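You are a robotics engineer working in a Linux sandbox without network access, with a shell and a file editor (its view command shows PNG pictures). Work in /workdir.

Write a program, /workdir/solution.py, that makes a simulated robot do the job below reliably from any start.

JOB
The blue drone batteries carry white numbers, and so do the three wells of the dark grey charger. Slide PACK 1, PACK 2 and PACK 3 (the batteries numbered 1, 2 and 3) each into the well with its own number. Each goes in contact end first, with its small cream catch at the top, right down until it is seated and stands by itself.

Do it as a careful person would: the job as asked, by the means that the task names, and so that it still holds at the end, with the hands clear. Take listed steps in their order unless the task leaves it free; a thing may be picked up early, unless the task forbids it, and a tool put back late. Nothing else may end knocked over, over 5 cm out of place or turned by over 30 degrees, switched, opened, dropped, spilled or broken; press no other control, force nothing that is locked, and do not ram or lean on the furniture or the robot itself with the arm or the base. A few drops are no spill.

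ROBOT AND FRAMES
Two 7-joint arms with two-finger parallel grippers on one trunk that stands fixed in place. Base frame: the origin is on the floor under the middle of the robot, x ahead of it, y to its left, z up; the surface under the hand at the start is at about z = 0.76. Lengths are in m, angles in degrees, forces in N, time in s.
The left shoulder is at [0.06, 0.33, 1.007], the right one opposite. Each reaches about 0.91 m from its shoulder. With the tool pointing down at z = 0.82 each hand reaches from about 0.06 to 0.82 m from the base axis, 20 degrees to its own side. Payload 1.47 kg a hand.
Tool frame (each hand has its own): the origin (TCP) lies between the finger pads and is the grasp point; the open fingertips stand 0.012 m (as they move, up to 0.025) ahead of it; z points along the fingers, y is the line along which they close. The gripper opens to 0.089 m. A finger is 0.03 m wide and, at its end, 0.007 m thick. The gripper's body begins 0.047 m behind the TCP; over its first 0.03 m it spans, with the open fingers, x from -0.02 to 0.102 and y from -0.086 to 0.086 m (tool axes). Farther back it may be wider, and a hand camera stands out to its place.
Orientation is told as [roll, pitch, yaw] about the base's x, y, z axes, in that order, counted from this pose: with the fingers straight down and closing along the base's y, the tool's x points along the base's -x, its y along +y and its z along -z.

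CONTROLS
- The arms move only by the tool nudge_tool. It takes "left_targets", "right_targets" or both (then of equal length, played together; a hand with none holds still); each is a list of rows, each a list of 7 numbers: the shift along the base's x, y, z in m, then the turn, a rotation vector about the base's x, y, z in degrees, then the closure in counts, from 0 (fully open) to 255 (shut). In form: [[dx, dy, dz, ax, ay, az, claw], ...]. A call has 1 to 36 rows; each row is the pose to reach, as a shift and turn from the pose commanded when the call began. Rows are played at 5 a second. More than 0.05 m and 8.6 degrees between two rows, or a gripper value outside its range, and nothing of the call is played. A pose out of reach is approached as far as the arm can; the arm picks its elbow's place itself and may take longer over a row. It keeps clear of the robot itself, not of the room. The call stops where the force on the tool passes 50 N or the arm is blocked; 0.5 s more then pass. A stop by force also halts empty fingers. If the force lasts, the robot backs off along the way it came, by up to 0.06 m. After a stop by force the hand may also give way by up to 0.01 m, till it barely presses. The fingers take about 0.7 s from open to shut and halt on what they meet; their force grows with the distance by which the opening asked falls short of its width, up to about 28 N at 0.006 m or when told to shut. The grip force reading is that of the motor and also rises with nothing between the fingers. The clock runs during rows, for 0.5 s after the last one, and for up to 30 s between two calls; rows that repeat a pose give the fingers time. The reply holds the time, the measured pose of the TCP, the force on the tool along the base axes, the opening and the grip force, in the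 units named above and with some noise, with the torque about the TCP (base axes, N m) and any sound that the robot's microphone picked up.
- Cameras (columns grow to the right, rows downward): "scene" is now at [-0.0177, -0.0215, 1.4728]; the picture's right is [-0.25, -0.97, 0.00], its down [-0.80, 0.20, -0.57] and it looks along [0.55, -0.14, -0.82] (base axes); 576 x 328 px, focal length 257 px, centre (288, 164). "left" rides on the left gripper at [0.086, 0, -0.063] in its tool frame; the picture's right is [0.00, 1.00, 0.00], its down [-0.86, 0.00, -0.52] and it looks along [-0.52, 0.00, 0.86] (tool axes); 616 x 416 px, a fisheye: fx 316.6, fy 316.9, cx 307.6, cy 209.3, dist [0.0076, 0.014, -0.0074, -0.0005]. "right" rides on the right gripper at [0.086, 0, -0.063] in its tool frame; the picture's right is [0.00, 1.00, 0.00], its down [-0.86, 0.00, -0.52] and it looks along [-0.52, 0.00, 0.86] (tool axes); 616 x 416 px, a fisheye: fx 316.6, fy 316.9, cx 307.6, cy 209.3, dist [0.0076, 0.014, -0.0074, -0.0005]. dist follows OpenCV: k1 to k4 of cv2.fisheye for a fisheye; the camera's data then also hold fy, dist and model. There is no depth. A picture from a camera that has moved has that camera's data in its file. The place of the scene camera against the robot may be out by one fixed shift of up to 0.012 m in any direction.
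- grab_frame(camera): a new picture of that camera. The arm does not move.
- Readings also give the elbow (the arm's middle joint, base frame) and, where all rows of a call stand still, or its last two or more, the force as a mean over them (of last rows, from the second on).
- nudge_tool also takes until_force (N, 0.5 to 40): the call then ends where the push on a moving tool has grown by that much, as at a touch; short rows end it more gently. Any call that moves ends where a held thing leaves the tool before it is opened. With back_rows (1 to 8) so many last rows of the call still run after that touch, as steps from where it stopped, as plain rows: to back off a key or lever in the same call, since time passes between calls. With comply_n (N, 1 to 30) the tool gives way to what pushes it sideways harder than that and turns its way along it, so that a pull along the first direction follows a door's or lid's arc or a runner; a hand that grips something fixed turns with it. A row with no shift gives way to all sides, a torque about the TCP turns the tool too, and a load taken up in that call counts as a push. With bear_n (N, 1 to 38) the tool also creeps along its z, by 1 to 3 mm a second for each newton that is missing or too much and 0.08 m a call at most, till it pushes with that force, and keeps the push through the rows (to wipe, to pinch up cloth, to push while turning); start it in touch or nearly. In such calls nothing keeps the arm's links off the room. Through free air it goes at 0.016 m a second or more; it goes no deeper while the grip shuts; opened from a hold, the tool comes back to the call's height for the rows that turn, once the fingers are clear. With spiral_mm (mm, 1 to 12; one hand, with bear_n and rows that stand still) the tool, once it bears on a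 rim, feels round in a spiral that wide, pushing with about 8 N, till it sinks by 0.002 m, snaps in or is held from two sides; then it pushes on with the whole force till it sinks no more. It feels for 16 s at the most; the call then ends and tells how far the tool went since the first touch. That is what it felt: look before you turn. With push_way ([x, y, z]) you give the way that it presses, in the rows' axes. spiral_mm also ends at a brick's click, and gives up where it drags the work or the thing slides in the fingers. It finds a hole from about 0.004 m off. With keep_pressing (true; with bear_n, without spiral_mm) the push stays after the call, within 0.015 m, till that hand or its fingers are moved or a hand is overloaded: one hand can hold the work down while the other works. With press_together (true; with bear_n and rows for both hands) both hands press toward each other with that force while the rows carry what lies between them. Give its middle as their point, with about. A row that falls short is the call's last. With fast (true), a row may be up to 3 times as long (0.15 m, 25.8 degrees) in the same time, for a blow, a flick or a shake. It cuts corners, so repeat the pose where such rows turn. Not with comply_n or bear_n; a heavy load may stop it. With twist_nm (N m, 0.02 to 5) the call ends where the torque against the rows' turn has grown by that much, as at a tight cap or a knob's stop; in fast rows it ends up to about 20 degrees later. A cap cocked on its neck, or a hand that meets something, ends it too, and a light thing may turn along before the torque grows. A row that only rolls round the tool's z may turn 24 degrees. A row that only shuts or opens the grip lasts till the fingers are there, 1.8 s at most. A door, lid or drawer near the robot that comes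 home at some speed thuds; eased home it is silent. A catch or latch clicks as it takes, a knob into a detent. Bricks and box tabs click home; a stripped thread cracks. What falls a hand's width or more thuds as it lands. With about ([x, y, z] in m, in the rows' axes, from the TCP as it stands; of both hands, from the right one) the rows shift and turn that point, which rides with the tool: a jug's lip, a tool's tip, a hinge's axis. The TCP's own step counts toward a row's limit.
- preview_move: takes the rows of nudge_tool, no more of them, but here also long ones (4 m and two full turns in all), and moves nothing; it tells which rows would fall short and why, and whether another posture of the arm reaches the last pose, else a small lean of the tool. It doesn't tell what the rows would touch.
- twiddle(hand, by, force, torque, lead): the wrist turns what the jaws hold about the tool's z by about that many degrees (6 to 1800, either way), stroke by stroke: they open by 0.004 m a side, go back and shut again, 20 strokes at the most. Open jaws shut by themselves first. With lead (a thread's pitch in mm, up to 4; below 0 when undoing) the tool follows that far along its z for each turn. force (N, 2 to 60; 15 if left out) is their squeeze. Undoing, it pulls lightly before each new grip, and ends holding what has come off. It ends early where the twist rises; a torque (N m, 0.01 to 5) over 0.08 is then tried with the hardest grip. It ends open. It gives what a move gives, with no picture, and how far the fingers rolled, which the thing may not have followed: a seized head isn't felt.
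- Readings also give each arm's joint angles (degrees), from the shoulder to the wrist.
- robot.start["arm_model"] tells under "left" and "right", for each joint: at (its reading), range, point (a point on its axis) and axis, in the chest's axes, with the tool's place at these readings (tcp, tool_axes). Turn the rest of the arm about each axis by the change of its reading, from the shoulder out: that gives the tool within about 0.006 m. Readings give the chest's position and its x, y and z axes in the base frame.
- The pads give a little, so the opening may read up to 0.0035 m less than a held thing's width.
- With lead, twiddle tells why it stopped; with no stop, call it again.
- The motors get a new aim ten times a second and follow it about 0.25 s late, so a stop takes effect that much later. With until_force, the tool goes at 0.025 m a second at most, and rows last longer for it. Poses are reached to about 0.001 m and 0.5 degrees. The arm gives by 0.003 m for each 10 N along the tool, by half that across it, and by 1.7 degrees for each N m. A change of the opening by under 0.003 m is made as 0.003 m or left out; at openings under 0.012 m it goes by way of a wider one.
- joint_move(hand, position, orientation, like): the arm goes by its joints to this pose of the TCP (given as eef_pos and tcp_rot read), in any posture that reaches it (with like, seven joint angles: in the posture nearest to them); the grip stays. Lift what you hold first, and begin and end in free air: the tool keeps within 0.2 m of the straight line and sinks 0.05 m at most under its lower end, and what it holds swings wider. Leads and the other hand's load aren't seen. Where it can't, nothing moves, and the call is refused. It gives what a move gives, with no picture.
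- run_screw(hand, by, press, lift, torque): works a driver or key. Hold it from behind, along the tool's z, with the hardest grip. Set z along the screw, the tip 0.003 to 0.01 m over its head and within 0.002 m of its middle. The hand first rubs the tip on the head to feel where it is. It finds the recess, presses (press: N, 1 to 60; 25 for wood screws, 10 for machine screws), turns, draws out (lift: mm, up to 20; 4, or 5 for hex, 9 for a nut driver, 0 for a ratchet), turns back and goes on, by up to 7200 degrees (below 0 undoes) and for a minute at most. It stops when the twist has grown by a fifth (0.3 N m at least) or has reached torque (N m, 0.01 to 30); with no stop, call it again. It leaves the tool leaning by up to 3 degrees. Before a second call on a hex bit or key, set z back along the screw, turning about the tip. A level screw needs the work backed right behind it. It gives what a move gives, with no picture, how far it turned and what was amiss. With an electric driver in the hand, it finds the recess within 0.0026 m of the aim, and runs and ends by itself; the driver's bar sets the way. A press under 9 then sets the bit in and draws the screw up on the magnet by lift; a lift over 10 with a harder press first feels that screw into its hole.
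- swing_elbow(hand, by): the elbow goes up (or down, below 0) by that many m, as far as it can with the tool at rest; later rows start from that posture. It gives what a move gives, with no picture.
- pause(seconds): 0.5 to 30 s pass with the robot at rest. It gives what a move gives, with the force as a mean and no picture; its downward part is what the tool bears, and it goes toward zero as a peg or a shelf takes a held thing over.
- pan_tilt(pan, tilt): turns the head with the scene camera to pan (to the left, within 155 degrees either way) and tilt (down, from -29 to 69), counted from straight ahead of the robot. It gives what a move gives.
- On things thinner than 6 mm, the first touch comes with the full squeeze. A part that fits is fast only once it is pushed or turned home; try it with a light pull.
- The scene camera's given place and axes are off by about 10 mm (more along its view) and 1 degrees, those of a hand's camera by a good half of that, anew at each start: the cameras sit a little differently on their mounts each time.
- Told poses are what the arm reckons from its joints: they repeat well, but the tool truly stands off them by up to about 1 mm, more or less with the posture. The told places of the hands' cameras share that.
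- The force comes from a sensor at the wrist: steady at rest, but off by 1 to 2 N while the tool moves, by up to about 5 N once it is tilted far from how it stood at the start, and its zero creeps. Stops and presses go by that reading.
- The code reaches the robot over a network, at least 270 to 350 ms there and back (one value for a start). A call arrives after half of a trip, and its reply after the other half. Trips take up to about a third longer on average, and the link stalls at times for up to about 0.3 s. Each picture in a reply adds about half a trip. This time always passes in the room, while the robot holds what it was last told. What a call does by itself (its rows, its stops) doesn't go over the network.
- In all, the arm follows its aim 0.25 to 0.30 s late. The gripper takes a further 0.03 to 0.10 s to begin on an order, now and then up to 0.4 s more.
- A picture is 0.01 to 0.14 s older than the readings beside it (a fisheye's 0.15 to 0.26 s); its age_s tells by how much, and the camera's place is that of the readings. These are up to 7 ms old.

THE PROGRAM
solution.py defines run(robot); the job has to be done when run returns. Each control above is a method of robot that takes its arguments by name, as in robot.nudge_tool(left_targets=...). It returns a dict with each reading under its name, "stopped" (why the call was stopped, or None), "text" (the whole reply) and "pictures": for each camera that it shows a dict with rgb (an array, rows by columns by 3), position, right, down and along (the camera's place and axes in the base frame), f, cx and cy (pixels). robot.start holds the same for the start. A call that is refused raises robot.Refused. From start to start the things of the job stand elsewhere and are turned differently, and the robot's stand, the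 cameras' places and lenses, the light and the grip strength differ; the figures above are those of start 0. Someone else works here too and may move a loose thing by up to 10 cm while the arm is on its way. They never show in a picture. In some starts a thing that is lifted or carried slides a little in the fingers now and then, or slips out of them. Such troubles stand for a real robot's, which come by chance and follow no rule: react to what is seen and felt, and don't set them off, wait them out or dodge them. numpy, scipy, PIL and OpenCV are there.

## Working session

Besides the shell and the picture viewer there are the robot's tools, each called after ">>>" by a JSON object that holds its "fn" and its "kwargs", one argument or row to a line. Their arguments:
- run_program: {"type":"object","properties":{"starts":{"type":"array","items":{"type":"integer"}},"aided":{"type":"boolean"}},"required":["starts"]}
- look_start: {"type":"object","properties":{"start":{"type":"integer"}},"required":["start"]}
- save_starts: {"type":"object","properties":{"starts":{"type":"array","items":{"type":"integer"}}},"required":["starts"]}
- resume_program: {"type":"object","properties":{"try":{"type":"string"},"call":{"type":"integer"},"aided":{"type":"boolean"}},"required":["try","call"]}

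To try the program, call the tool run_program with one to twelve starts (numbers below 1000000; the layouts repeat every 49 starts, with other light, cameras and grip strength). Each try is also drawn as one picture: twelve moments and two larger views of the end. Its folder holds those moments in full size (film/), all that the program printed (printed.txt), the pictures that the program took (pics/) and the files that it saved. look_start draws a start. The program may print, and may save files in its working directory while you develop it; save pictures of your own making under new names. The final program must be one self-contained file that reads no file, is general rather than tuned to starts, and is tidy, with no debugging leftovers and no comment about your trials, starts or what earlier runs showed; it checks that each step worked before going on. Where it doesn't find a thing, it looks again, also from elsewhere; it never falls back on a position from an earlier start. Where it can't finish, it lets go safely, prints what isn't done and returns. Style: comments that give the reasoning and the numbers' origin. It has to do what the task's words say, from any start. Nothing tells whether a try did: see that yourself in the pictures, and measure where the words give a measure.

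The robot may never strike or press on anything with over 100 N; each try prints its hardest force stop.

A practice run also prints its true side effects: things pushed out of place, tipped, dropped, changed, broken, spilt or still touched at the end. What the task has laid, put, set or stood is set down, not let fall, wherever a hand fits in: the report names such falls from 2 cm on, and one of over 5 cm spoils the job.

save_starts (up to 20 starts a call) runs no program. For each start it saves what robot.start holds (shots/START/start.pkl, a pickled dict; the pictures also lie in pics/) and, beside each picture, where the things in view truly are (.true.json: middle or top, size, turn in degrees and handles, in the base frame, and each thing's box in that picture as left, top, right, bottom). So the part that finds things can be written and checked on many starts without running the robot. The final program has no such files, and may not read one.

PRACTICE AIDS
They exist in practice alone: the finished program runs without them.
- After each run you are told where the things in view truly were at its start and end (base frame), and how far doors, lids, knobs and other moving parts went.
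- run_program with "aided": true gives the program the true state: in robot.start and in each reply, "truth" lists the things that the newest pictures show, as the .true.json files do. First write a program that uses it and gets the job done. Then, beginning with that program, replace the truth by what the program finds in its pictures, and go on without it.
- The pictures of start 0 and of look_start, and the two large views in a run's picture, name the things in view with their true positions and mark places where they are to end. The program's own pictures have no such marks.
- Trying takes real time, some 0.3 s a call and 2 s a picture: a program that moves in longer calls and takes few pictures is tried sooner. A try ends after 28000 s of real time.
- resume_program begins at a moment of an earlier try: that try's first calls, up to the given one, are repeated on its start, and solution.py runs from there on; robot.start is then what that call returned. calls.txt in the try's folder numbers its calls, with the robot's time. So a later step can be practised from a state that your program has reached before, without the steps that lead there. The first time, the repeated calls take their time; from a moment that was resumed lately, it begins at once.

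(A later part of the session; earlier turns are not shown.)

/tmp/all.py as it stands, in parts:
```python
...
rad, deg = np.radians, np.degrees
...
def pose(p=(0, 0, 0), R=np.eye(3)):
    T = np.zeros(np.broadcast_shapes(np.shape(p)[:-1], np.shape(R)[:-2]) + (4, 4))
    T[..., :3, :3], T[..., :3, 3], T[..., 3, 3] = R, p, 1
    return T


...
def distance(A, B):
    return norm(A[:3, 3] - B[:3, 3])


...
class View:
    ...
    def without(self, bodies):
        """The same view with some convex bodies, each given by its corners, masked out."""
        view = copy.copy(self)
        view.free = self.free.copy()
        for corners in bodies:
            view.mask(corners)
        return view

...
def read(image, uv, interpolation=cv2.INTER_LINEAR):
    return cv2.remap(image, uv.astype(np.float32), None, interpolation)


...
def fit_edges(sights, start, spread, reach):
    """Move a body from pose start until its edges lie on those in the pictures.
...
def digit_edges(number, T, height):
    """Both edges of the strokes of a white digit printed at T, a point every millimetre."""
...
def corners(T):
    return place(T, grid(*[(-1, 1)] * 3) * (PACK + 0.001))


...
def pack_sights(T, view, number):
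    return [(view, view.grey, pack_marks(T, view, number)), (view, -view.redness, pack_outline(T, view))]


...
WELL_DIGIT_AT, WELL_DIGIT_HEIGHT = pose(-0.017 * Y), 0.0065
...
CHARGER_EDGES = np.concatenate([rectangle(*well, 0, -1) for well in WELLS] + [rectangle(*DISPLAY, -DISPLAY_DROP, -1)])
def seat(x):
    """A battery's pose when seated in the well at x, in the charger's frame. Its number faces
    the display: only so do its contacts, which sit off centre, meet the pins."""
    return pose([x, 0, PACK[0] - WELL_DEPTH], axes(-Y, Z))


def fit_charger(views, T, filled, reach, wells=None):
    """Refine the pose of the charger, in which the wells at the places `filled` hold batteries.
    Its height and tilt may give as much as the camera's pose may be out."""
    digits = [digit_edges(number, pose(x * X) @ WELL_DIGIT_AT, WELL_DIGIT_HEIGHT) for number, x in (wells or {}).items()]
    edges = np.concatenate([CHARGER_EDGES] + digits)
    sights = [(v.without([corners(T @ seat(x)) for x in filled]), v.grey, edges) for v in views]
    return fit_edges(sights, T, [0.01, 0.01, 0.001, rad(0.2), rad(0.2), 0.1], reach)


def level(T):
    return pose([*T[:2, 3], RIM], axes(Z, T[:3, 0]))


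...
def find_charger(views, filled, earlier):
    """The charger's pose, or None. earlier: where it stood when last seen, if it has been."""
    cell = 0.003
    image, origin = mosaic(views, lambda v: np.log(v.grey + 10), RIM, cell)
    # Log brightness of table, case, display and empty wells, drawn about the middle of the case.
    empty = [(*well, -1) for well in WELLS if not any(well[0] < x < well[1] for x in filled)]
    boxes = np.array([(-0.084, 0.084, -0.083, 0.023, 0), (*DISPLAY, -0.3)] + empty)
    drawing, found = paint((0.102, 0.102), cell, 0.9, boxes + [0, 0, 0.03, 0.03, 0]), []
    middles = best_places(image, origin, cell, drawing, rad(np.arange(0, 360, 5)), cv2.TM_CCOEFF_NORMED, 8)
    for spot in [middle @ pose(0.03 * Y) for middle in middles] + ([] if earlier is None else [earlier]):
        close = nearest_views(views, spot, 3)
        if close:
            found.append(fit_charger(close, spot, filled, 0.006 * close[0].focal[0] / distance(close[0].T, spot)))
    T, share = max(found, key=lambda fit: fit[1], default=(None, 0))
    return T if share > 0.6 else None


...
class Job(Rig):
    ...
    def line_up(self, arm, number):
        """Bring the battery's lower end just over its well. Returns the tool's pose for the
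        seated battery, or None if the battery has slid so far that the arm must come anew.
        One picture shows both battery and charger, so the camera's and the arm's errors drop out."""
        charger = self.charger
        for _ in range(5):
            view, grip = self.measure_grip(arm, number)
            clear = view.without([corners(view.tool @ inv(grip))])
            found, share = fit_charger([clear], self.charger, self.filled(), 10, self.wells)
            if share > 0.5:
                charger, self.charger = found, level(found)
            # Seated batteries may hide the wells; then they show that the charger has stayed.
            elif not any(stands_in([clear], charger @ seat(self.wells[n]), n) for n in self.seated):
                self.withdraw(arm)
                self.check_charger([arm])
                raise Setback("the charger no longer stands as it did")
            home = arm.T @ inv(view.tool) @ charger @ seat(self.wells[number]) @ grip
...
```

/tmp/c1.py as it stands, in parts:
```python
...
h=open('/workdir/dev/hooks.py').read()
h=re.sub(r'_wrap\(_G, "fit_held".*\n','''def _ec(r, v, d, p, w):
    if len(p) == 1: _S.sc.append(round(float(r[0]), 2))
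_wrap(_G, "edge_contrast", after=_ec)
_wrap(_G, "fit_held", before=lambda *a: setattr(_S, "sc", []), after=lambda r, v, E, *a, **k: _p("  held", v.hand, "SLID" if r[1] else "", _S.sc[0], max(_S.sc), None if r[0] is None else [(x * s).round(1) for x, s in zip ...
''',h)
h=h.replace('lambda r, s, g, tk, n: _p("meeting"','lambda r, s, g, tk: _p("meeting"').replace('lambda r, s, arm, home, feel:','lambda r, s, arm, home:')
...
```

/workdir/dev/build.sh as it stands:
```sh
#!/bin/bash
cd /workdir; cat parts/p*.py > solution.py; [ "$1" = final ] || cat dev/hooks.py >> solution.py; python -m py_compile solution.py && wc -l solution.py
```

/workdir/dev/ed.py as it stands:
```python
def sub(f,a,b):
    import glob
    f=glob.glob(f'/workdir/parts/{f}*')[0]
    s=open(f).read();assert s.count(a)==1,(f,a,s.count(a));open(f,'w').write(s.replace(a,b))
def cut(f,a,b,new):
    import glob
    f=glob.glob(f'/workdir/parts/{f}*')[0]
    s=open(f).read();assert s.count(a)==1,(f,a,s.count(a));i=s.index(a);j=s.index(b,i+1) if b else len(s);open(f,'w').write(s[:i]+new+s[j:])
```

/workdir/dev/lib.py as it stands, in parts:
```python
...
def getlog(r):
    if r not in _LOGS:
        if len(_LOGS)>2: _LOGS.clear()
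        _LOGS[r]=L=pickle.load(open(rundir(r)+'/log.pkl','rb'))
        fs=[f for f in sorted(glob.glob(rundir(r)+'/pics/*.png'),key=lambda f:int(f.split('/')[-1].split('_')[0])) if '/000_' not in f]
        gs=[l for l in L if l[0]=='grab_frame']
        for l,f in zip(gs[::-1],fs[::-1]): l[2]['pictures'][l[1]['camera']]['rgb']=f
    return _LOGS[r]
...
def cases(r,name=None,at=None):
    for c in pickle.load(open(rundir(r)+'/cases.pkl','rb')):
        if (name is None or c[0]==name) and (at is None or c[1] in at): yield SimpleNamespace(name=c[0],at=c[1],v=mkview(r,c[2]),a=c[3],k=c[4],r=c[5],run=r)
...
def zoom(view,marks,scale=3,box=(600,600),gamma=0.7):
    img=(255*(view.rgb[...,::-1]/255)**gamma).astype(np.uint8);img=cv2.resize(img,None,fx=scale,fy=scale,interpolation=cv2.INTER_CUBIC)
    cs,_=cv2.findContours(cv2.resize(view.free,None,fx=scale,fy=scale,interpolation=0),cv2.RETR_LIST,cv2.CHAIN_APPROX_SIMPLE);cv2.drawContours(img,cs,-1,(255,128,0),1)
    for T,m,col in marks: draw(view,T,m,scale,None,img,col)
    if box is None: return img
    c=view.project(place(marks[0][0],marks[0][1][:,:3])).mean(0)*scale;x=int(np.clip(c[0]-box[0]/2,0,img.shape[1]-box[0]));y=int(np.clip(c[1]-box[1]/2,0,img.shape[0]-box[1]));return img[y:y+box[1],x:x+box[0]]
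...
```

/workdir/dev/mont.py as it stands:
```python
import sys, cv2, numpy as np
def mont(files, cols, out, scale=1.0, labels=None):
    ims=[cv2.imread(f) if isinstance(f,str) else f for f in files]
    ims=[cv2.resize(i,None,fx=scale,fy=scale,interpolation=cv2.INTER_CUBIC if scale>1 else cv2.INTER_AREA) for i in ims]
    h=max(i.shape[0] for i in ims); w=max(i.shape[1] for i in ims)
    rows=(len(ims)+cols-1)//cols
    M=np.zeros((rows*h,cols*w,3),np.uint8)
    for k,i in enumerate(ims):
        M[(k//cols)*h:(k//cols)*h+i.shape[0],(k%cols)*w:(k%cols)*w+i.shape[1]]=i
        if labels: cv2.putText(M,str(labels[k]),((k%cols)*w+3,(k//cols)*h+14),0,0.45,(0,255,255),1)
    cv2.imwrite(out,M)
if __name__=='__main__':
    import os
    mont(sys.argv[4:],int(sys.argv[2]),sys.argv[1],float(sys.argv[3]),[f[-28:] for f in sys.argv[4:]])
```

```bash
cd /workdir; for s in 19 25 28 33 34; do echo == $s; grep -B5 SETBACK runs/016_start$s/dev.txt | cut -c1-170 | sed 's/  */ /g'; done; python - <<'E'
exec(open('/workdir/dev/lib.py').read())
L=getlog('016_start26')
for i in (69,70,71): print(L[i][0],L[i][2]['right_eef_pos'])
E
```

```text
== 19
[ 60 97] packs (0.668,0.404,63.9,up1 s0.90 #1 0.90+0.18)
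[ 60 97] plan 1 left cost 3.9 fin 3.4 open 49 p[-22.3 -0. 21.5] z[ 0.26 0. -0.97] x[-0.97 0. -0.26] gap 52.1 area 268 takings {'left': [], 'right': [1.9, 2.3]}
[ 63 107] pregrasp 0.76 [ 0.9 0.7 -0. ] 0.0
[ 63 107] between 0.8 [-23.4 -0.8 82. ]
[ 66 113] between 0.03 [-21.3 -0.8 21. ]
[ 67 116] SETBACK the fingers did not get round battery 1
--
[140 242] plan 2 left cost 11.6 fin 6.0 open 43 p[-13.3 0. 24.4] z[ 0.71 -0. -0.71] x[0.71 0. 0.71] gap 2.2 area 112 takings {'left': [], 'right': [1.9, 2.4]} 0.
[143 249] pregrasp 0.96 [ 0.8 -0.2 -0. ] 0.1
[143 249] between 0.86 [-13. -0.1 85.3]
[145 256] stop: nudge_tool row 17 (left hand): the force on the tool changed by as much as [[1.0, 1.5, 2.3], [-0.1, -0.4, -0.1]]
[147 257] between 0.9 [-13.8 0.6 29. ]
[149 261] SETBACK the fingers did not get round battery 2
== 25
[220 380] stop: nudge_tool row 8 (right hand): the force on the tool changed by as much as [[0.4, -0.9, 0.0], [-0.6, -0.6, 0.6]]
[224 386] stop: nudge_tool row 8 (right hand): the force on the tool changed by as much as [[0.2, -0.9, 0.1], [-0.6, 0.1, 0.7]]
[228 392] stop: nudge_tool row 9 (right hand): the force on the tool changed by as much as [[0.2, -0.8, -0.1], [-1.0, -0.4, 0.2]]
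[232 398] stop: nudge_tool row 8 (right hand): the force on the tool changed by as much as [[0.2, -0.8, 0.1], [-0.9, -0.6, 0.6]]
[234 400] lowered False [ 4. 0.1 31. ] F [-0.7, 0.3, -0.5]
[235 403] SETBACK battery 3 has swung in the fingers, or does not go into its well
== 28
[ 60 91] inspected right [ 0.552 -0.646] eye [ 0.02 -0. 0.18] 1.9 s
[ 60 91] packs (0.553,-0.647,99.8,up1 s0.91 #1 0.96+0.22)
[ 60 91] plan 1 right cost 2.3 fin 1.9 open 49 p[-8. -0. 18.4] z[-0. 0. -1.] x[ 1. -0. -0.] gap 15.5 area 360 takings {'left': [0.4, 1.1], 'right': [0.3, 1.0]} 0.9 s
[ 63 99] pregrasp 0.33 [-3.3 0.3 0. ] -0.9
[ 63 99] between -0.01 [-1.8 -0.6 79. ]
[ 63 99] SETBACK battery 1 no longer lies as it did
--
[ 84 131] between 0.87 [-7.5 -0.1 19.8]
[ 85 133] grasp right True 0.0352
[ 86 135] meeting p[36.4 0. 0. ] z[-1. 0. -0.] x[ 0. -0. -1.] (4.4, ([ 0.58, -0. , 0.86])) 0.3 s
[ 86 135] rrt right [[0.75, -0.39, 1.18], [0.58, -0.02, 0.87]]
[ 89 140] held right SLID 0.63 0.81 [([-0.5, 0.1, -2.1]), ([-0.2, 1. , -0. ])]
[ 89 140] SETBACK the battery has slid too far for the other hand's grip
== 33
[ 63 104] plan 1 left cost 7.6 fin 3.4 open 49 p[-26.3 -0. 21.5] z[ 0.26 0. -0.97] x[-0.97 0. -0.26] gap 2.8 area 244 takings {'left': [], 'right': [1.9, 2.2]} 
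[ 67 114] pregrasp 0.85 [-0.6 0.9 -0. ] 0.1
[ 67 114] between 0.68 [-24.9 -1.1 81.9]
[ 69 119] stop: nudge_tool row 11 (left hand): the force on the tool changed by as much as [[0.1, 0.1, 0.7], [0.3, -0.1, 0.2]]
[ 71 120] between 0.09 [-25.6 0.9 34.7]
[ 72 123] SETBACK the fingers did not get round battery 1
== 34
[ 70 112] plan 1 right cost 20.0 fin 6.0 open 40 p[43.4 -0. 20.8] z[-0.79 0. -0.61] x[-0.61 -0. 0.79] gap -1.9 area 68 takings {'left': [0.5, 1.2], 'right': [1.7,
[ 73 121] pregrasp 0.9 [ 0.4 -0.8 -0. ] 0.1
[ 73 121] between 0.83 [42.3 0.3 81.7]
[ 75 127] stop: nudge_tool row 17 (right hand): the force on the tool changed by as much as [[-0.1, 0.0, -0.5], [0.1, -0.6, 1.4]]
[ 77 128] between 0.86 [43.8 0.7 30.5]
[ 79 132] SETBACK the fingers did not get round battery 1
nudge_tool [0.5269, -0.5093, 0.7894]
nudge_tool [0.5264, -0.51, 0.85]
joint_move [0.5752, -0.3851, 0.8994]
```

```bash
cd /workdir; awk '{n=substr($0,2,3)+0; if(n>=165&&n<=260)print}' runs/016_start25/dev.txt | cut -c1-150 | sed 's/  */ /g; s/the force on the tool changed by as much as//'; cat > /tmp/a.py <<'E'
exec(open('/workdir/dev/lib.py').read())
ims=[];r='016_start25'
cs=[c for c in cases(r,'fit_charger') if 180<c.at<250]
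hs={c.at:c for c in cases(r,'fit_held',[c.at for c in cs])}
for c in cs[:3]+cs[-1:]:
    T,filled=c.r[0],c.a[1];h=hs[c.at];v=h.v
    H=h.r[0] if h.r[0] is not None else h.a[0]
    ims.append(zoom(v,[(H,np.concatenate([e for _,_,e in pack_sights(H,v,3)]),(0,255,0)),(T,CHARGER_EDGES,(0,0,255))],2.5,(760,620)));print(c.at)
mont(ims,2,'v/a.png',0.85)
E
python /tmp/a.py
```

```text
[166 290] pregrasp 0.91 [ 1.1 0.9 -0. ] -0.1
[166 290] between 0.97 [-14.6 -1.9 83.5]
[169 296] between 0.91 [-13.6 0. 22.8]
[170 298] grasp left True 0.0353
[171 300] meeting p[36.4 0. 0. ] z[-1. 0. -0.] x[ 0. -0. -1.] (4.8, ([0.77, 0.07, 0.94])) 0.3 s
[174 304] held left SLID 0.51 0.97 [([-1.9, 0. , -6.8]), ([ 0. , 10.5, -0.1])]
[178 311] held right SLID 0.03 0.84 [([-1. , 3. , 2.2]), ([ 0.3, -3.8, -0.6])]
[180 316] held right 0.85 0.86 [([-0.4, -0.1, 0.2]), ([0.2, 0.1, 0.1])]
[182 320] grasp right True 0.0353
[184 324] insert 3 right p[36.4 0. 0. ] z[-1. 0. -0.] x[ 0. -0. -1.] 1.2
[187 330] rrt right [[0.58, 0.01, 1.14], [0.59, 0.07, 0.93]]
[188 330] REFUSED joint_move it found no way there; nothing moved
[190 335] REFUSED joint_move it found no way there; nothing moved
[194 340] held right SLID 0.34 0.88 [([-5.6, 0.4, 2.4]), ([ 0.7, 7.5, -0.7])]
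[194 340] chfit 0.91 [-1.9 -3.5 0.6] 0.0
[196 343] held right 0.89 0.9 [([ 0.1, -0.1, -0.1]), ([ 0.5, 0. , -0. ])]
[196 343] chfit 0.67 [-6.1 1.4 -0.2] -0.2
[198 344] held right 0.89 0.89 [([ 0. , -0. , -0.1]), ([ 0.3, -0. , 0. ])]
[198 344] chfit 0.71 [-0.1 0.1 -0.1] 0.0
[200 349] stop: nudge_tool row 8 (right hand):  [[0.1, -0.8, 0.1], [-0.9, -0.3, 0.5]]
[204 355] stop: nudge_tool row 8 (right hand):  [[0.3, -0.8, 0.1], [-1.0, -0.5, 0.9]]
[208 361] stop: nudge_tool row 9 (right hand):  [[0.3, -0.7, 0.2], [-0.9, -0.2, 0.8]]
[212 367] stop: nudge_tool row 8 (right hand):  [[0.2, -0.8, 0.2], [-0.8, -0.4, 0.4]]
[216 373] stop: nudge_tool row 8 (right hand):  [[0.2, -0.8, 0.2], [-0.5, -0.3, 1.0]]
[220 380] stop: nudge_tool row 8 (right hand):  [[0.4, -0.9, 0.0], [-0.6, -0.6, 0.6]]
[224 386] stop: nudge_tool row 8 (right hand):  [[0.2, -0.9, 0.1], [-0.6, 0.1, 0.7]]
[228 392] stop: nudge_tool row 9 (right hand):  [[0.2, -0.8, -0.1], [-1.0, -0.4, 0.2]]
[232 398] stop: nudge_tool row 8 (right hand):  [[0.2, -0.8, 0.1], [-0.9, -0.6, 0.6]]
[234 400] lowered False [ 4. 0.1 31. ] F [-0.7, 0.3, -0.5]
[235 403] SETBACK battery 3 has swung in the fingers, or does not go into its well
[235 403] insert 3 right p[42. 0.1 3.1] z[-0.99 -0.01 -0.13] x[ 0.13 -0.01 -0.99] 1.9
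[237 404] held right 0.86 0.86 [([ 0.3, -0.1, -0.3]), ([ 0.6, -0.1, -0. ])]
[237 404] chfit 0.95 [ 5.9 -0.2 -0.5] 0.2
[239 406] held right 0.87 0.87 [([ 0.3, -0.1, -0.2]), ([ 0.6, 0. , -0.1])]
[239 406] chfit 0.95 [-0.2 -0.2 -0.5] -0.0
[241 408] held right 0.89 0.89 [([-0. , -0.1, -0. ]), ([0.5, 0. , 0. ])]
[241 408] chfit 0.79 [ 0.3 -0. -0.8] 0.1
[244 417] stop: nudge_tool row 14 (right hand):  [[0.5, -0.5, 0.0], [-0.6, -0.4, 0.6]]
[245 418] lowered True [ 0.3 0.2 -1.4] F [-0.8, -0.5, 0.4]
[248 422] stands 3 True 0.66 [-1.9 0. 0.2]
[250 428] end
194
196
198
241
```

View /workdir/v/a.png

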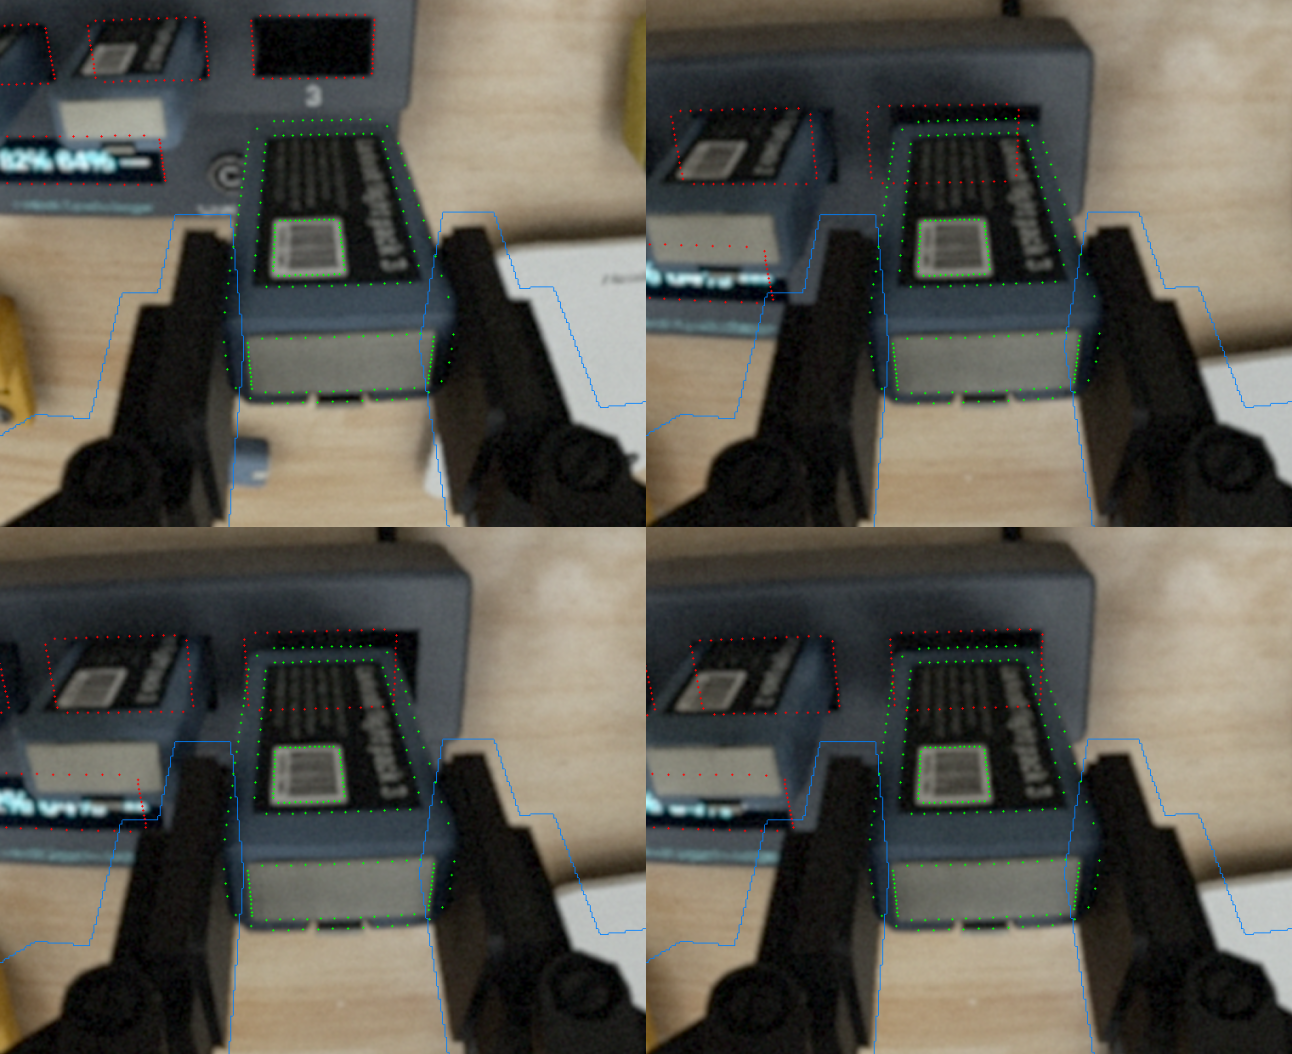

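```bash
cd /workdir; cat > /tmp/e.py <<'E'
exec(open('/workdir/dev/ed.py').read())
cut('p5','def fit_charger','def level','''def fit_charger(views, T, filled, doubt, wells=None):
    """Refine the pose of the charger, which may stand `doubt` off T and holds batteries at the
    places `filled`. Its height and tilt may give as much as the camera's pose may be out."""
    digits = [digit_edges(number, pose(x * X) @ WELL_DIGIT_AT, WELL_DIGIT_HEIGHT) for number, x in (wells or {}).items()]
    edges = np.concatenate([CHARGER_EDGES] + digits)
    sights = [(v.without([corners(T @ seat(x)) for x in filled]), v.grey, edges) for v in views]
    spread = [1.5 * doubt, 1.5 * doubt, 0.001, rad(0.2), rad(0.2), 15 * doubt]
    return fit_edges(sights, T, spread, doubt * views[0].focal[0] / distance(views[0].T, T))


''')
sub('p5','fit_charger(close, spot, filled, 0.006 * close[0].focal[0] / distance(close[0].T, spot))','fit_charger(close, spot, filled, 0.006)')
sub('p9','''        charger = self.charger
        for _ in range(5):''','''        charger = self.charger
        for doubt in (0.006, 0.0015, 0.0015, 0.0015, 0.0015):  # from low down few edges show, and a wide search strays''')
sub('p9','self.filled(), 10, self.wells)','self.filled(), doubt, self.wells)')
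E
python /tmp/e.py; cat > /tmp/a.py <<'E'
exec(open('/workdir/dev/lib.py').read())
import os
out=[];first=[]
for d in sorted(glob.glob('runs/01[56]_start*')):
  r=os.path.basename(d);prev=-10
  for c in cases(r,'fit_charger'):
    T0,filled,_,wells=c.a
    if c.at-prev>3:
        T,s=fit_charger(c.v,T0,filled,0.006,wells);first.append((norm((inv(c.r[0])@T)[:2,3])*1e3,s,c.r[1],r,c.at))
    else:
        T,s=fit_charger(c.v,last,filled,0.0015,wells);out.append((round(norm((inv(last)@T)[:2,3])*1e3,1),round(norm((inv(T0)@c.r[0])[:2,3])*1e3,1),round(s,2),round(c.r[1],2),r,c.at))
    if s>0.5: last=level(T)
    prev=c.at
print(len(first),max(first),min(first,key=lambda x:x[1]))
out.sort(reverse=True);print(len(out));print(*out[:8],sep='\n');print();print(*sorted(out,key=lambda x:x[2])[:6],sep='\n');print();print(*sorted(out,key=lambda x:-x[1])[:6],sep='\n')
E
python /tmp/a.py | sed 's/np.float64//g'
```

```text
73 ((0.008759221513725423), (0.9586206896551724), (0.9586206896551724), '016_start27', 168) ((0.0038262138012761307), (0.875), (0.875), '016_start34', 136)
104
((2.2), (2.2), (0.97), (0.97), '016_start19', 113)
((1.6), (1.7), (0.91), (0.91), '016_start25', 148)
((1.3), (1.4), (0.98), (0.99), '015_start14', 154)
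((1.3), (1.3), (0.99), (0.99), '016_start30', 234)
((1.2), (1.3), (0.96), (0.96), '016_start32', 144)
((1.2), (1.2), (0.97), (0.97), '015_start31', 129)
((1.1), (6.3), (0.86), (0.67), '016_start25', 196)
((0.9), (1.0), (0.93), (0.93), '015_start23', 90)

((0.0), (0.0), 0.0, 0.0, '016_start30', 323)
((0.0), (0.0), 0.0, 0.0, '015_start14', 227)
((0.3), (0.3), (0.79), (0.79), '016_start25', 241)
((0.4), (0.4), (0.82), (0.82), '016_start35', 198)
((0.1), (0.2), (0.83), (0.71), '016_start25', 198)
((0.3), (0.3), (0.84), (0.84), '015_start39', 213)

((1.1), (6.3), (0.86), (0.67), '016_start25', 196)
((2.2), (2.2), (0.97), (0.97), '016_start19', 113)
((1.6), (1.7), (0.91), (0.91), '016_start25', 148)
((1.3), (1.4), (0.98), (0.99), '015_start14', 154)
((1.3), (1.3), (0.99), (0.99), '016_start30', 234)
((1.2), (1.3), (0.96), (0.96), '016_start32', 144)
```

```bash
cd /workdir; dev/build.sh
```

```text
2128 solution.py
```

>>> {"fn": "run_program", "kwargs": {
  "starts": [36,37,38,40,41,42,43,44,45,46,47,48],
  "aided": true
}}

```text
start 36: the program ran to its end; ended at 448 s after 251 calls; force stops 0; side effects: none; picture: runs/017_start36/film.png
truly, at the start (base frame, m): drone battery middle [0.795, 0.395, 0.769], turned -62.0 degrees; right charger well top [0.543, 0.15, 0.77], turned 135.0 degrees; drone battery middle [0.87, -0.341, 0.769], turned -137.0 degrees; middle charger well top [0.58, 0.113, 0.77], turned 135.0 degrees; drone battery middle [0.926, -0.287, 0.769], turned -141.0 degrees; left charger well top [0.617, 0.076, 0.77], turned 135.0 degrees; spray bottle trigger middle [0.433, 0.127, 0.985], turned to -0.0 degrees (shut 0.0, open 20.0); battery charger plug middle [0.507, 0.026, 0.818], turned 135.0 degrees; spray bottle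 middle [0.403, 0.148, 0.895], turned 145.0 degrees; black phone middle [0.672, -0.163, 0.764], turned -132.0 degrees; battery charger cord middle [0.506, 0.09, 0.766]; kitchen scale tare button middle [0.605, 0.513, 0.779], slid to -0.0 (shut 0.0, open 0.002); pen middle [0.339, 0.261, 0.835], turned -106.0 degrees; pen middle [0.313, 0.253, 0.835], turned -44.0 degrees; pencil middle [0.363, 0.241, 0.849], turned -164.0 degrees; kitchen scale middle [0.583, 0.414, 0.769], turned 135.0 degrees
truly, at the end (base frame, m): drone battery middle [0.544, 0.15, 0.807], turned -145.0 degrees; right charger well top [0.543, 0.15, 0.77], turned 135.0 degrees; drone battery middle [0.581, 0.113, 0.807], turned 73.0 degrees; middle charger well top [0.58, 0.113, 0.77], turned 135.0 degrees; drone battery middle [0.617, 0.076, 0.807], turned 76.0 degrees; left charger well top [0.617, 0.076, 0.77], turned 135.0 degrees
truly, parts that move: spray bottle trigger turns from 0 (shut) to 20 (open) degrees: -0 at the start, -0 to -0 on the way, -0 at the end; kitchen scale tare button slides from 0 (shut) to 2 (open) mm: -0 at the start, -0 to -0 on the way, -0 at the end; CHARGE button slides from 0 (shut) to 2 (open) mm: -0 at the start, -0 to -0 on the way, -0 at the end; STORE button slides from 0 (shut) to 2 (open) mm: -0 at the start, -0 to -0 on the way, -0 at the end; TEST button slides from 0 (shut) to 2 (open) mm: -0 at the start, -0 to -0 on the way, -0 at the end; plain right-hand rear propeller turns from 0 (shut) to 360 (open) degrees: 0 at the start, 0 to 0 on the way, 0 at the end; plain right-hand rear propeller turns from 0 (shut) to 360 (open) degrees: 0 at the start, 0 to 0 on the way, 0 at the end; battery catch slides from 0 (shut) to 2 (open) mm: -0 at the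 start, -0 to -0 on the way, -0 at the end
battery 1: no hand can get at battery 1
battery 1: the battery left the right hand
all three batteries are seated

start 37: the program ran to its end; ended at 333 s after 183 calls; force stops 0; side effects: none; picture: runs/017_start37/film.png
truly, at the start (base frame, m): drone battery middle [0.667, 0.086, 0.769], turned -119.0 degrees; right charger well top [0.49, 0.072, 0.77], turned 90.0 degrees; drone battery middle [0.374, -0.506, 0.769], turned 178.0 degrees; middle charger well top [0.49, 0.02, 0.77], turned 90.0 degrees; drone battery middle [0.452, -0.508, 0.769], turned 174.0 degrees; left charger well top [0.49, -0.032, 0.77], turned 90.0 degrees; plain right-hand rear propeller middle [0.477, -0.413, 0.802], turned to 0.0 degrees (shut 0.0, open 360.0); plain right-hand rear propeller middle [0.477, -0.414, 0.8], turned to 0.0 degrees (shut 0.0, open 360.0); rear right drone motor middle [0.468, -0.43, 0.794], turned to 0.0 degrees (shut 0.0, open 360.0); rear right drone arm middle [0.491, -0.436, 0.786], turned to 52.0 degrees (shut 0.0, open 52.0); dotted left-hand green-tipped propeller middle [0.437, -0.365, 0.761], turned 28.0 degrees; dotted left-hand green-tipped propeller middle [0.425, -0.359, 0.761], turned 36.0 degrees; plain right-hand green-tipped propeller middle [0.393, -0.403, 0.764], turned 43.0 degrees; dotted left-hand green-tipped propeller middle [0.403, -0.399, 0.761], turned -139.0 degrees; screw sachet middle [0.465, -0.377, 0.763], turned -88.0 degrees; printed propeller packet middle [0.387, -0.345, 0.765], turned -143.0 degrees
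truly, at the end (base frame, m): drone battery middle [0.49, 0.072, 0.807], turned 170.0 degrees; right charger well top [0.49, 0.072, 0.77], turned 90.0 degrees; drone battery middle [0.489, 0.019, 0.807], turned 29.0 degrees; middle charger well top [0.49, 0.02, 0.77], turned 90.0 degrees; drone battery middle [0.491, -0.032, 0.807], turned 30.0 degrees; left charger well top [0.49, -0.032, 0.77], turned 90.0 degrees; front right drone motor middle [0.505, -0.548, 0.808], turned to 0.0 degrees (shut 0.0, open 360.0); filter case middle [0.417, -0.577, 0.776], turned -159.0 degrees; front right drone arm middle [0.513, -0.542, 0.795], turned to 90.0 degrees (shut 0.0, open 90.0); white paper slip middle [0.371, -0.578, 0.762], its own corners [[0.381, -0.615, 0.761], [0.378, -0.541, 0.763], [0.36, -0.542, 0.763], [0.363, -0.615, 0.761]], 100% lying open; filter case lid middle [0.387, -0.582, 0.764], turned -92.0 degrees; small screwdriver middle [0.46, -0.645, 0.764], turned -156.0 degrees; plain right-hand rear propeller middle [0.477, -0.413, 0.802], turned to 0.0 degrees (shut 0.0, open 360.0); plain right-hand rear propeller middle [0.477, -0.414, 0.8], turned to 0.0 degrees (shut 0.0, open 360.0); white usb plug middle [0.487, -0.649, 0.764], turned -165.0 degrees; black usb lead middle [0.414, -0.717, 0.762]
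truly, parts that move: plain right-hand rear propeller turns from 0 (shut) to 360 (open) degrees: 0 at the start, 0 to 0 on the way, 0 at the end; plain right-hand rear propeller turns from 0 (shut) to 360 (open) degrees: 0 at the start, 0 to 0 on the way, 0 at the end; rear right drone motor turns from 0 (shut) to 360 (open) degrees: 0 at the start, 0 to 0 on the way, 0 at the end; rear right drone arm turns from 0 (shut) to 52 (open) degrees: 52 at the start, 52 to 52 on the way, 52 at the end; spray bottle trigger turns from 0 (shut) to 20 (open) degrees: -0 at the start, -0 to -0 on the way, -0 at the end; plain right-hand rear propeller turns from 0 (shut) to 360 (open) degrees: 0 at the start, 0 to 0 on the way, 0 at the end; TEST button slides from 0 (shut) to 2 (open) mm: -0 at the start, -0 to -0 on the way, -0 at the end; CHARGE button slides from 0 (shut) to 2 (open) mm: -0 at the start, -0 to -0 on the way, -0 at the end
all three batteries are seated

start 38: the program ran to its end; ended at 383 s after 210 calls; force stops 0; side effects: none; picture: runs/017_start38/film.png
truly, at the start (base frame, m): drone battery middle [0.826, -0.054, 0.769], turned 116.0 degrees; right charger well top [0.39, 0.022, 0.77], turned 90.0 degrees; drone battery middle [0.274, -0.556, 0.769], turned 178.0 degrees; middle charger well top [0.39, -0.03, 0.77], turned 90.0 degrees; drone battery middle [0.473, -0.758, 0.769], turned -51.0 degrees; left charger well top [0.39, -0.082, 0.77], turned 90.0 degrees; pen middle [0.324, 0.245, 0.835], turned -151.0 degrees; pen middle [0.3, 0.258, 0.835], turned -89.0 degrees; pencil middle [0.327, 0.214, 0.849], turned 151.0 degrees; front right drone motor middle [0.405, -0.598, 0.808], turned to 0.0 degrees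 (shut 0.0, open 360.0); pencil middle [0.272, 0.246, 0.849], turned -30.0 degrees; plain right-hand rear propeller middle [0.377, -0.464, 0.802], turned to 0.0 degrees (shut 0.0, open 360.0); plain right-hand rear propeller middle [0.377, -0.464, 0.8], turned to 0.0 degrees (shut 0.0, open 360.0); rear right drone motor middle [0.368, -0.48, 0.794], turned to 0.0 degrees (shut 0.0, open 360.0); front right drone arm middle [0.413, -0.592, 0.795], turned to 90.0 degrees (shut 0.0, open 90.0); rear right drone arm middle [0.391, -0.486, 0.786], turned to 52.0 degrees (shut 0.0, open 52.0)
truly, at the end (base frame, m): drone battery middle [0.391, 0.022, 0.807], turned 170.0 degrees; right charger well top [0.39, 0.022, 0.77], turned 90.0 degrees; drone battery middle [0.39, -0.031, 0.807], turned 29.0 degrees; middle charger well top [0.39, -0.03, 0.77], turned 90.0 degrees; drone battery middle [0.39, -0.083, 0.807], turned 29.0 degrees; left charger well top [0.39, -0.082, 0.77], turned 90.0 degrees; front right drone motor middle [0.405, -0.598, 0.808], turned to 0.0 degrees (shut 0.0, open 360.0); front right drone arm middle [0.413, -0.592, 0.795], turned to 90.0 degrees (shut 0.0, open 90.0); lens filter middle [0.353, -0.631, 0.783], turned -159.0 degrees; lens filter middle [0.341, -0.6, 0.782], turned -159.0 degrees; plain right-hand rear propeller middle [0.377, -0.464, 0.802], turned to 0.0 degrees (shut 0.0, open 360.0); plain right-hand rear propeller middle [0.377, -0.464, 0.8], turned to 0.0 degrees (shut 0.0, open 360.0); lens filter middle [0.326, -0.641, 0.78], turned -159.0 degrees; lens filter middle [0.314, -0.61, 0.778], turned -158.0 degrees; rear right drone arm middle [0.391, -0.486, 0.786], turned to 52.0 degrees (shut 0.0, open 52.0); filter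 case middle [0.317, -0.626, 0.776], turned -159.0 degrees
truly, parts that move: front right drone motor turns from 0 (shut) to 360 (open) degrees: 0 at the start, 0 to 0 on the way, 0 at the end; plain right-hand rear propeller turns from 0 (shut) to 360 (open) degrees: 0 at the start, 0 to 0 on the way, 0 at the end; plain right-hand rear propeller turns from 0 (shut) to 360 (open) degrees: 0 at the start, 0 to 0 on the way, 0 at the end; rear right drone motor turns from 0 (shut) to 360 (open) degrees: 0 at the start, 0 to 0 on the way, 0 at the end; front right drone arm turns from 0 (shut) to 90 (open) degrees: 90 at the start, 90 to 90 on the way, 90 at the end; rear right drone arm turns from 0 (shut) to 52 (open) degrees: 52 at the start, 52 to 52 on the way, 52 at the end; spray bottle trigger turns from 0 (shut) to 20 (open) degrees: -0 at the start, -0 to -0 on the way, -0 at the end; plain right-hand rear propeller turns from 0 (shut) to 360 (open) degrees: 0 at the start, 0 to 0 on the way, 0 at the end
battery 1: the left arm does not get to its place
all three batteries are seated

start 40: the program ran to its end; ended at 363 s after 204 calls; force stops 0; side effects: none; picture: runs/017_start40/film.png
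truly, at the start (base frame, m): drone battery middle [0.368, -0.236, 0.769], turned 3.0 degrees; right charger well top [0.81, -0.322, 0.77], turned -90.0 degrees; drone battery middle [0.926, 0.256, 0.769], turned -2.0 degrees; middle charger well top [0.81, -0.27, 0.77], turned -90.0 degrees; drone battery middle [0.848, 0.258, 0.769], turned -6.0 degrees; left charger well top [0.81, -0.218, 0.77], turned -90.0 degrees; lid middle [0.534, 0.095, 0.866], turned -90.0 degrees; propeller tub middle [0.534, 0.095, 0.814], turned -90.0 degrees; battery catch middle [0.4, -0.234, 0.778], slid to -0.0 (shut 0.0, open 0.002); drone battery middle [0.53, -0.26, 0.769], turned -96.0 degrees; plain right-hand front propeller middle [0.653, 0.234, 0.816], turned to -0.0 degrees (shut 0.0, open 360.0); front left drone motor middle [0.643, 0.25, 0.808], turned to -0.0 degrees (shut 0.0, open 360.0); plain right-hand front propeller middle [0.657, 0.234, 0.814], turned to -0.0 degrees (shut 0.0, open 360.0); TEST button middle [0.583, -0.145, 0.782], slid to -0.0 (shut 0.0, open 0.002); front left drone arm middle [0.654, 0.25, 0.795], turned to 90.0 degrees (shut 0.0, open 90.0); rear left drone motor middle [0.681, 0.132, 0.794], turned to -0.0 degrees (shut 0.0, open 360.0)
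truly, at the end (base frame, m): drone battery middle [0.811, -0.322, 0.807], turned -11.0 degrees; right charger well top [0.81, -0.322, 0.77], turned -90.0 degrees; drone battery middle [0.811, -0.27, 0.807], turned -152.0 degrees; middle charger well top [0.81, -0.27, 0.77], turned -90.0 degrees; drone battery middle [0.811, -0.218, 0.807], turned -152.0 degrees; left charger well top [0.81, -0.218, 0.77], turned -90.0 degrees; kitchen scale tare button middle [0.509, -0.535, 0.779], slid to -0.0 (shut 0.0, open 0.002); drone remote middle [0.575, 0.631, 0.775], turned -83.0 degrees; usb stick middle [0.382, 0.804, 0.768], turned 6.0 degrees
truly, parts that move: battery catch slides from 0 (shut) to 2 (open) mm: -0 at the start, -0 to -0 on the way, -0 at the end; plain right-hand front propeller turns from 0 (shut) to 360 (open) degrees: -0 at the start, -0 to -0 on the way, -0 at the end; front left drone motor turns from 0 (shut) to 360 (open) degrees: -0 at the start, -0 to -0 on the way, -0 at the end; plain right-hand front propeller turns from 0 (shut) to 360 (open) degrees: -0 at the start, -0 to -0 on the way, -0 at the end; TEST button slides from 0 (shut) to 2 (open) mm: -0 at the start, -0 to -0 on the way, -0 at the end; front left drone arm turns from 0 (shut) to 90 (open) degrees: 90 at the start, 90 to 90 on the way, 90 at the end; rear left drone motor turns from 0 (shut) to 360 (open) degrees: -0 at the start, -0 to -0 on the way, -0 at the end; kitchen scale tare button slides from 0 (shut) to 2 (open) mm: -0 at the start, -0 to -0 on the way, -0 at the end
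all three batteries are seated

start 41: the program ran to its end; ended at 447 s after 247 calls; force stops 0; side effects: none; picture: runs/017_start41/film.png
truly, at the start (base frame, m): drone battery middle [0.74, 0.129, 0.769], turned -19.0 degrees; right charger well top [0.54, 0.122, 0.77], turned 90.0 degrees; drone battery middle [0.424, -0.456, 0.769], turned 178.0 degrees; middle charger well top [0.54, 0.07, 0.77], turned 90.0 degrees; drone battery middle [0.502, -0.458, 0.769], turned 174.0 degrees; left charger well top [0.54, 0.018, 0.77], turned 90.0 degrees; spray bottle trigger middle [0.446, 0.184, 0.985], turned to -0.0 degrees (shut 0.0, open 20.0); spray bottle middle [0.44, 0.22, 0.895], turned 100.0 degrees; battery charger plug middle [0.427, 0.06, 0.818], turned 90.0 degrees; pencil middle [0.477, 0.314, 0.849], turned 151.0 degrees; battery charger cord middle [0.471, 0.106, 0.766]; battery charger middle [0.568, 0.07, 0.779], turned 90.0 degrees; CHARGE button middle [0.597, 0.092, 0.784], slid to -0.0 (shut 0.0, open 0.002); STORE button middle [0.597, 0.13, 0.784], slid to -0.0 (shut 0.0, open 0.002); pen middle [0.425, 0.316, 0.835], turned 28.0 degrees; marker pen middle [0.447, 0.313, 0.831], turned -163.0 degrees
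truly, at the end (base frame, m): drone battery middle [0.54, 0.122, 0.807], turned 170.0 degrees; right charger well top [0.54, 0.122, 0.77], turned 90.0 degrees; drone battery middle [0.54, 0.07, 0.807], turned 31.0 degrees; middle charger well top [0.54, 0.07, 0.77], turned 90.0 degrees; drone battery middle [0.539, 0.018, 0.807], turned 30.0 degrees; left charger well top [0.54, 0.018, 0.77], turned 90.0 degrees; pencil middle [0.422, 0.346, 0.849], turned -30.0 degrees; filter case middle [0.467, -0.527, 0.776], turned -159.0 degrees; pen middle [0.45, 0.358, 0.835], turned -89.0 degrees; white paper slip middle [0.421, -0.528, 0.762], its own corners [[0.431, -0.565, 0.761], [0.428, -0.491, 0.763], [0.41, -0.492, 0.763], [0.413, -0.565, 0.761]], 100% lying open; filter case lid middle [0.437, -0.532, 0.764], turned -92.0 degrees; front right drone motor middle [0.555, -0.498, 0.808], turned to 0.0 degrees (shut 0.0, open 360.0); black usb lead middle [0.464, -0.667, 0.762]; pen middle [0.474, 0.345, 0.835], turned -151.0 degrees; small screwdriver middle [0.51, -0.594, 0.764], turned -156.0 degrees; front right drone arm middle [0.563, -0.492, 0.795], turned to 90.0 degrees (shut 0.0, open 90.0)
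truly, parts that move: spray bottle trigger turns from 0 (shut) to 20 (open) degrees: -0 at the start, -0 to -0 on the way, -0 at the end; CHARGE button slides from 0 (shut) to 2 (open) mm: -0 at the start, -0 to -0 on the way, -0 at the end; STORE button slides from 0 (shut) to 2 (open) mm: -0 at the start, -0 to -0 on the way, -0 at the end; plain right-hand rear propeller turns from 0 (shut) to 360 (open) degrees: 0 at the start, 0 to 0 on the way, 0 at the end; plain right-hand rear propeller turns from 0 (shut) to 360 (open) degrees: 0 at the start, 0 to 0 on the way, 0 at the end; rear right drone motor turns from 0 (shut) to 360 (open) degrees: 0 at the start, 0 to 0 on the way, 0 at the end; rear right drone arm turns from 0 (shut) to 52 (open) degrees: 52 at the start, 52 to 52 on the way, 52 at the end; TEST button slides from 0 (shut) to 2 (open) mm: -0 at the start, -0 to -0 on the way, -0 at the end
battery 2: battery 2 no longer lies as it did
all three batteries are seated

start 42: the program ran to its end; ended at 332 s after 179 calls; force stops 0; side effects: none; picture: runs/017_start42/film.png
truly, at the start (base frame, m): drone battery middle [0.779, -0.116, 0.769], turned -121.0 degrees; right charger well top [0.39, 0.022, 0.77], turned 90.0 degrees; drone battery middle [0.274, -0.556, 0.769], turned 178.0 degrees; middle charger well top [0.39, -0.03, 0.77], turned 90.0 degrees; drone battery middle [0.352, -0.558, 0.769], turned 174.0 degrees; left charger well top [0.39, -0.082, 0.77], turned 90.0 degrees; plain right-hand rear propeller middle [0.377, -0.464, 0.802], turned to 0.0 degrees (shut 0.0, open 360.0); plain right-hand rear propeller middle [0.377, -0.464, 0.8], turned to 0.0 degrees (shut 0.0, open 360.0); front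 right drone motor middle [0.405, -0.598, 0.808], turned to 0.0 degrees (shut 0.0, open 360.0); rear right drone motor middle [0.368, -0.48, 0.794], turned to 0.0 degrees (shut 0.0, open 360.0); rear right drone arm middle [0.391, -0.486, 0.786], turned to 52.0 degrees (shut 0.0, open 52.0); front right drone arm middle [0.413, -0.592, 0.795], turned to 90.0 degrees (shut 0.0, open 90.0); green drone middle [0.467, -0.529, 0.782], turned -72.0 degrees; battery catch middle [0.32, -0.554, 0.778], slid to -0.0 (shut 0.0, open 0.002); lens filter middle [0.341, -0.602, 0.782], turned -159.0 degrees; drone battery flap middle [0.448, -0.469, 0.779], turned to -0.0 degrees (shut 0.0, open 115.0)
truly, at the end (base frame, m): drone battery middle [0.391, 0.023, 0.807], turned 169.0 degrees; right charger well top [0.39, 0.022, 0.77], turned 90.0 degrees; drone battery middle [0.391, -0.03, 0.807], turned 29.0 degrees; middle charger well top [0.39, -0.03, 0.77], turned 90.0 degrees; drone battery middle [0.391, -0.083, 0.807], turned 29.0 degrees; left charger well top [0.39, -0.082, 0.77], turned 90.0 degrees; front right drone motor middle [0.405, -0.598, 0.808], turned to 0.0 degrees (shut 0.0, open 360.0); front right drone arm middle [0.413, -0.592, 0.795], turned to 90.0 degrees (shut 0.0, open 90.0); lens filter middle [0.341, -0.6, 0.782], turned -159.0 degrees; plain right-hand rear propeller middle [0.377, -0.464, 0.802], turned to 0.0 degrees (shut 0.0, open 360.0); plain right-hand rear propeller middle [0.377, -0.464, 0.8], turned to 0.0 degrees (shut 0.0, open 360.0); lens filter middle [0.315, -0.61, 0.778], turned -158.0 degrees; rear right drone arm middle [0.391, -0.486, 0.786], turned to 52.0 degrees (shut 0.0, open 52.0); filter case middle [0.317, -0.626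, 0.776], turned -159.0 degrees; green drone middle [0.467, -0.529, 0.782], turned -72.0 degrees; plain right-hand front propeller middle [0.543, -0.534, 0.814], turned to -0.0 degrees (shut 0.0, open 360.0)
truly, parts that move: plain right-hand rear propeller turns from 0 (shut) to 360 (open) degrees: 0 at the start, 0 to 0 on the way, 0 at the end; plain right-hand rear propeller turns from 0 (shut) to 360 (open) degrees: 0 at the start, 0 to 0 on the way, 0 at the end; front right drone motor turns from 0 (shut) to 360 (open) degrees: 0 at the start, 0 to 0 on the way, 0 at the end; rear right drone motor turns from 0 (shut) to 360 (open) degrees: 0 at the start, 0 to 0 on the way, 0 at the end; rear right drone arm turns from 0 (shut) to 52 (open) degrees: 52 at the start, 52 to 52 on the way, 52 at the end; front right drone arm turns from 0 (shut) to 90 (open) degrees: 90 at the start, 90 to 90 on the way, 90 at the end; battery catch slides from 0 (shut) to 2 (open) mm: -0 at the start, -0 to -0 on the way, -0 at the end; drone battery flap turns from 0 (shut) to 115 (open) degrees: -0 at the start, -0 to -0 on the way, -0 at the end
all three batteries are seated

start 43: the program ran to its end; ended at 401 s after 213 calls; force stops 0; side effects: none; picture: runs/017_start43/film.png
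truly, at the start (base frame, m): drone battery middle [0.689, 0.147, 0.769], turned -166.0 degrees; right charger well top [0.54, 0.122, 0.77], turned 90.0 degrees; drone battery middle [0.424, -0.456, 0.769], turned 178.0 degrees; middle charger well top [0.54, 0.07, 0.77], turned 90.0 degrees; drone battery middle [0.502, -0.458, 0.769], turned 174.0 degrees; left charger well top [0.54, 0.018, 0.77], turned 90.0 degrees; plain right-hand rear propeller middle [0.527, -0.363, 0.802], turned to 0.0 degrees (shut 0.0, open 360.0); plain right-hand rear propeller middle [0.527, -0.364, 0.8], turned to 0.0 degrees (shut 0.0, open 360.0); dotted left-hand rear propeller middle [0.652, -0.324, 0.802], turned to -0.0 degrees (shut 0.0, open 360.0); dotted left-hand rear propeller middle [0.652, -0.324, 0.8], turned to -0.0 degrees (shut 0.0, open 360.0); rear right drone motor middle [0.518, -0.38, 0.794], turned to 0.0 degrees (shut 0.0, open 360.0); rear right drone arm middle [0.541, -0.386, 0.786], turned to 52.0 degrees (shut 0.0, open 52.0); drone battery flap middle [0.598, -0.369, 0.779], turned to -0.0 degrees (shut 0.0, open 115.0); rear left drone arm middle [0.653, -0.35, 0.786], turned to 52.0 degrees (shut 0.0, open 52.0); screw sachet middle [0.515, -0.327, 0.763], turned -88.0 degrees; clear zip bag middle [0.558, -0.352, 0.76], its own corners [[0.584, -0.324, 0.76], [0.527, -0.33, 0.761], [0.532, -0.381, 0.76], [0.589, -0.375, 0.76]], 100% lying open
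truly, at the end (base frame, m): drone battery middle [0.54, 0.121, 0.807], turned 170.0 degrees; right charger well top [0.54, 0.122, 0.77], turned 90.0 degrees; drone battery middle [0.54, 0.071, 0.807], turned 31.0 degrees; middle charger well top [0.54, 0.07, 0.77], turned 90.0 degrees; drone battery middle [0.54, 0.017, 0.807], turned 30.0 degrees; left charger well top [0.54, 0.018, 0.77], turned 90.0 degrees; lens filter middle [0.45, -0.553, 0.776], turned -159.0 degrees; pencil middle [0.422, 0.346, 0.849], turned -30.0 degrees; lens filter middle [0.437, -0.522, 0.775], turned -159.0 degrees; lens filter middle [0.476, -0.542, 0.78], turned -159.0 degrees; lens filter middle [0.464, -0.512, 0.778], turned -158.0 degrees; lens filter middle [0.502, -0.532, 0.783], turned -159.0 degrees; filter case middle [0.467, -0.527, 0.776], turned -159.0 degrees; pen middle [0.45, 0.358, 0.835], turned -89.0 degrees; lens filter middle [0.491, -0.502, 0.782], turned -159.0 degrees; white paper slip middle [0.421, -0.528, 0.762], its own corners [[0.431, -0.565, 0.761], [0.428, -0.491, 0.763], [0.41, -0.492, 0.763], [0.413, -0.565, 0.761]], 100% lying open
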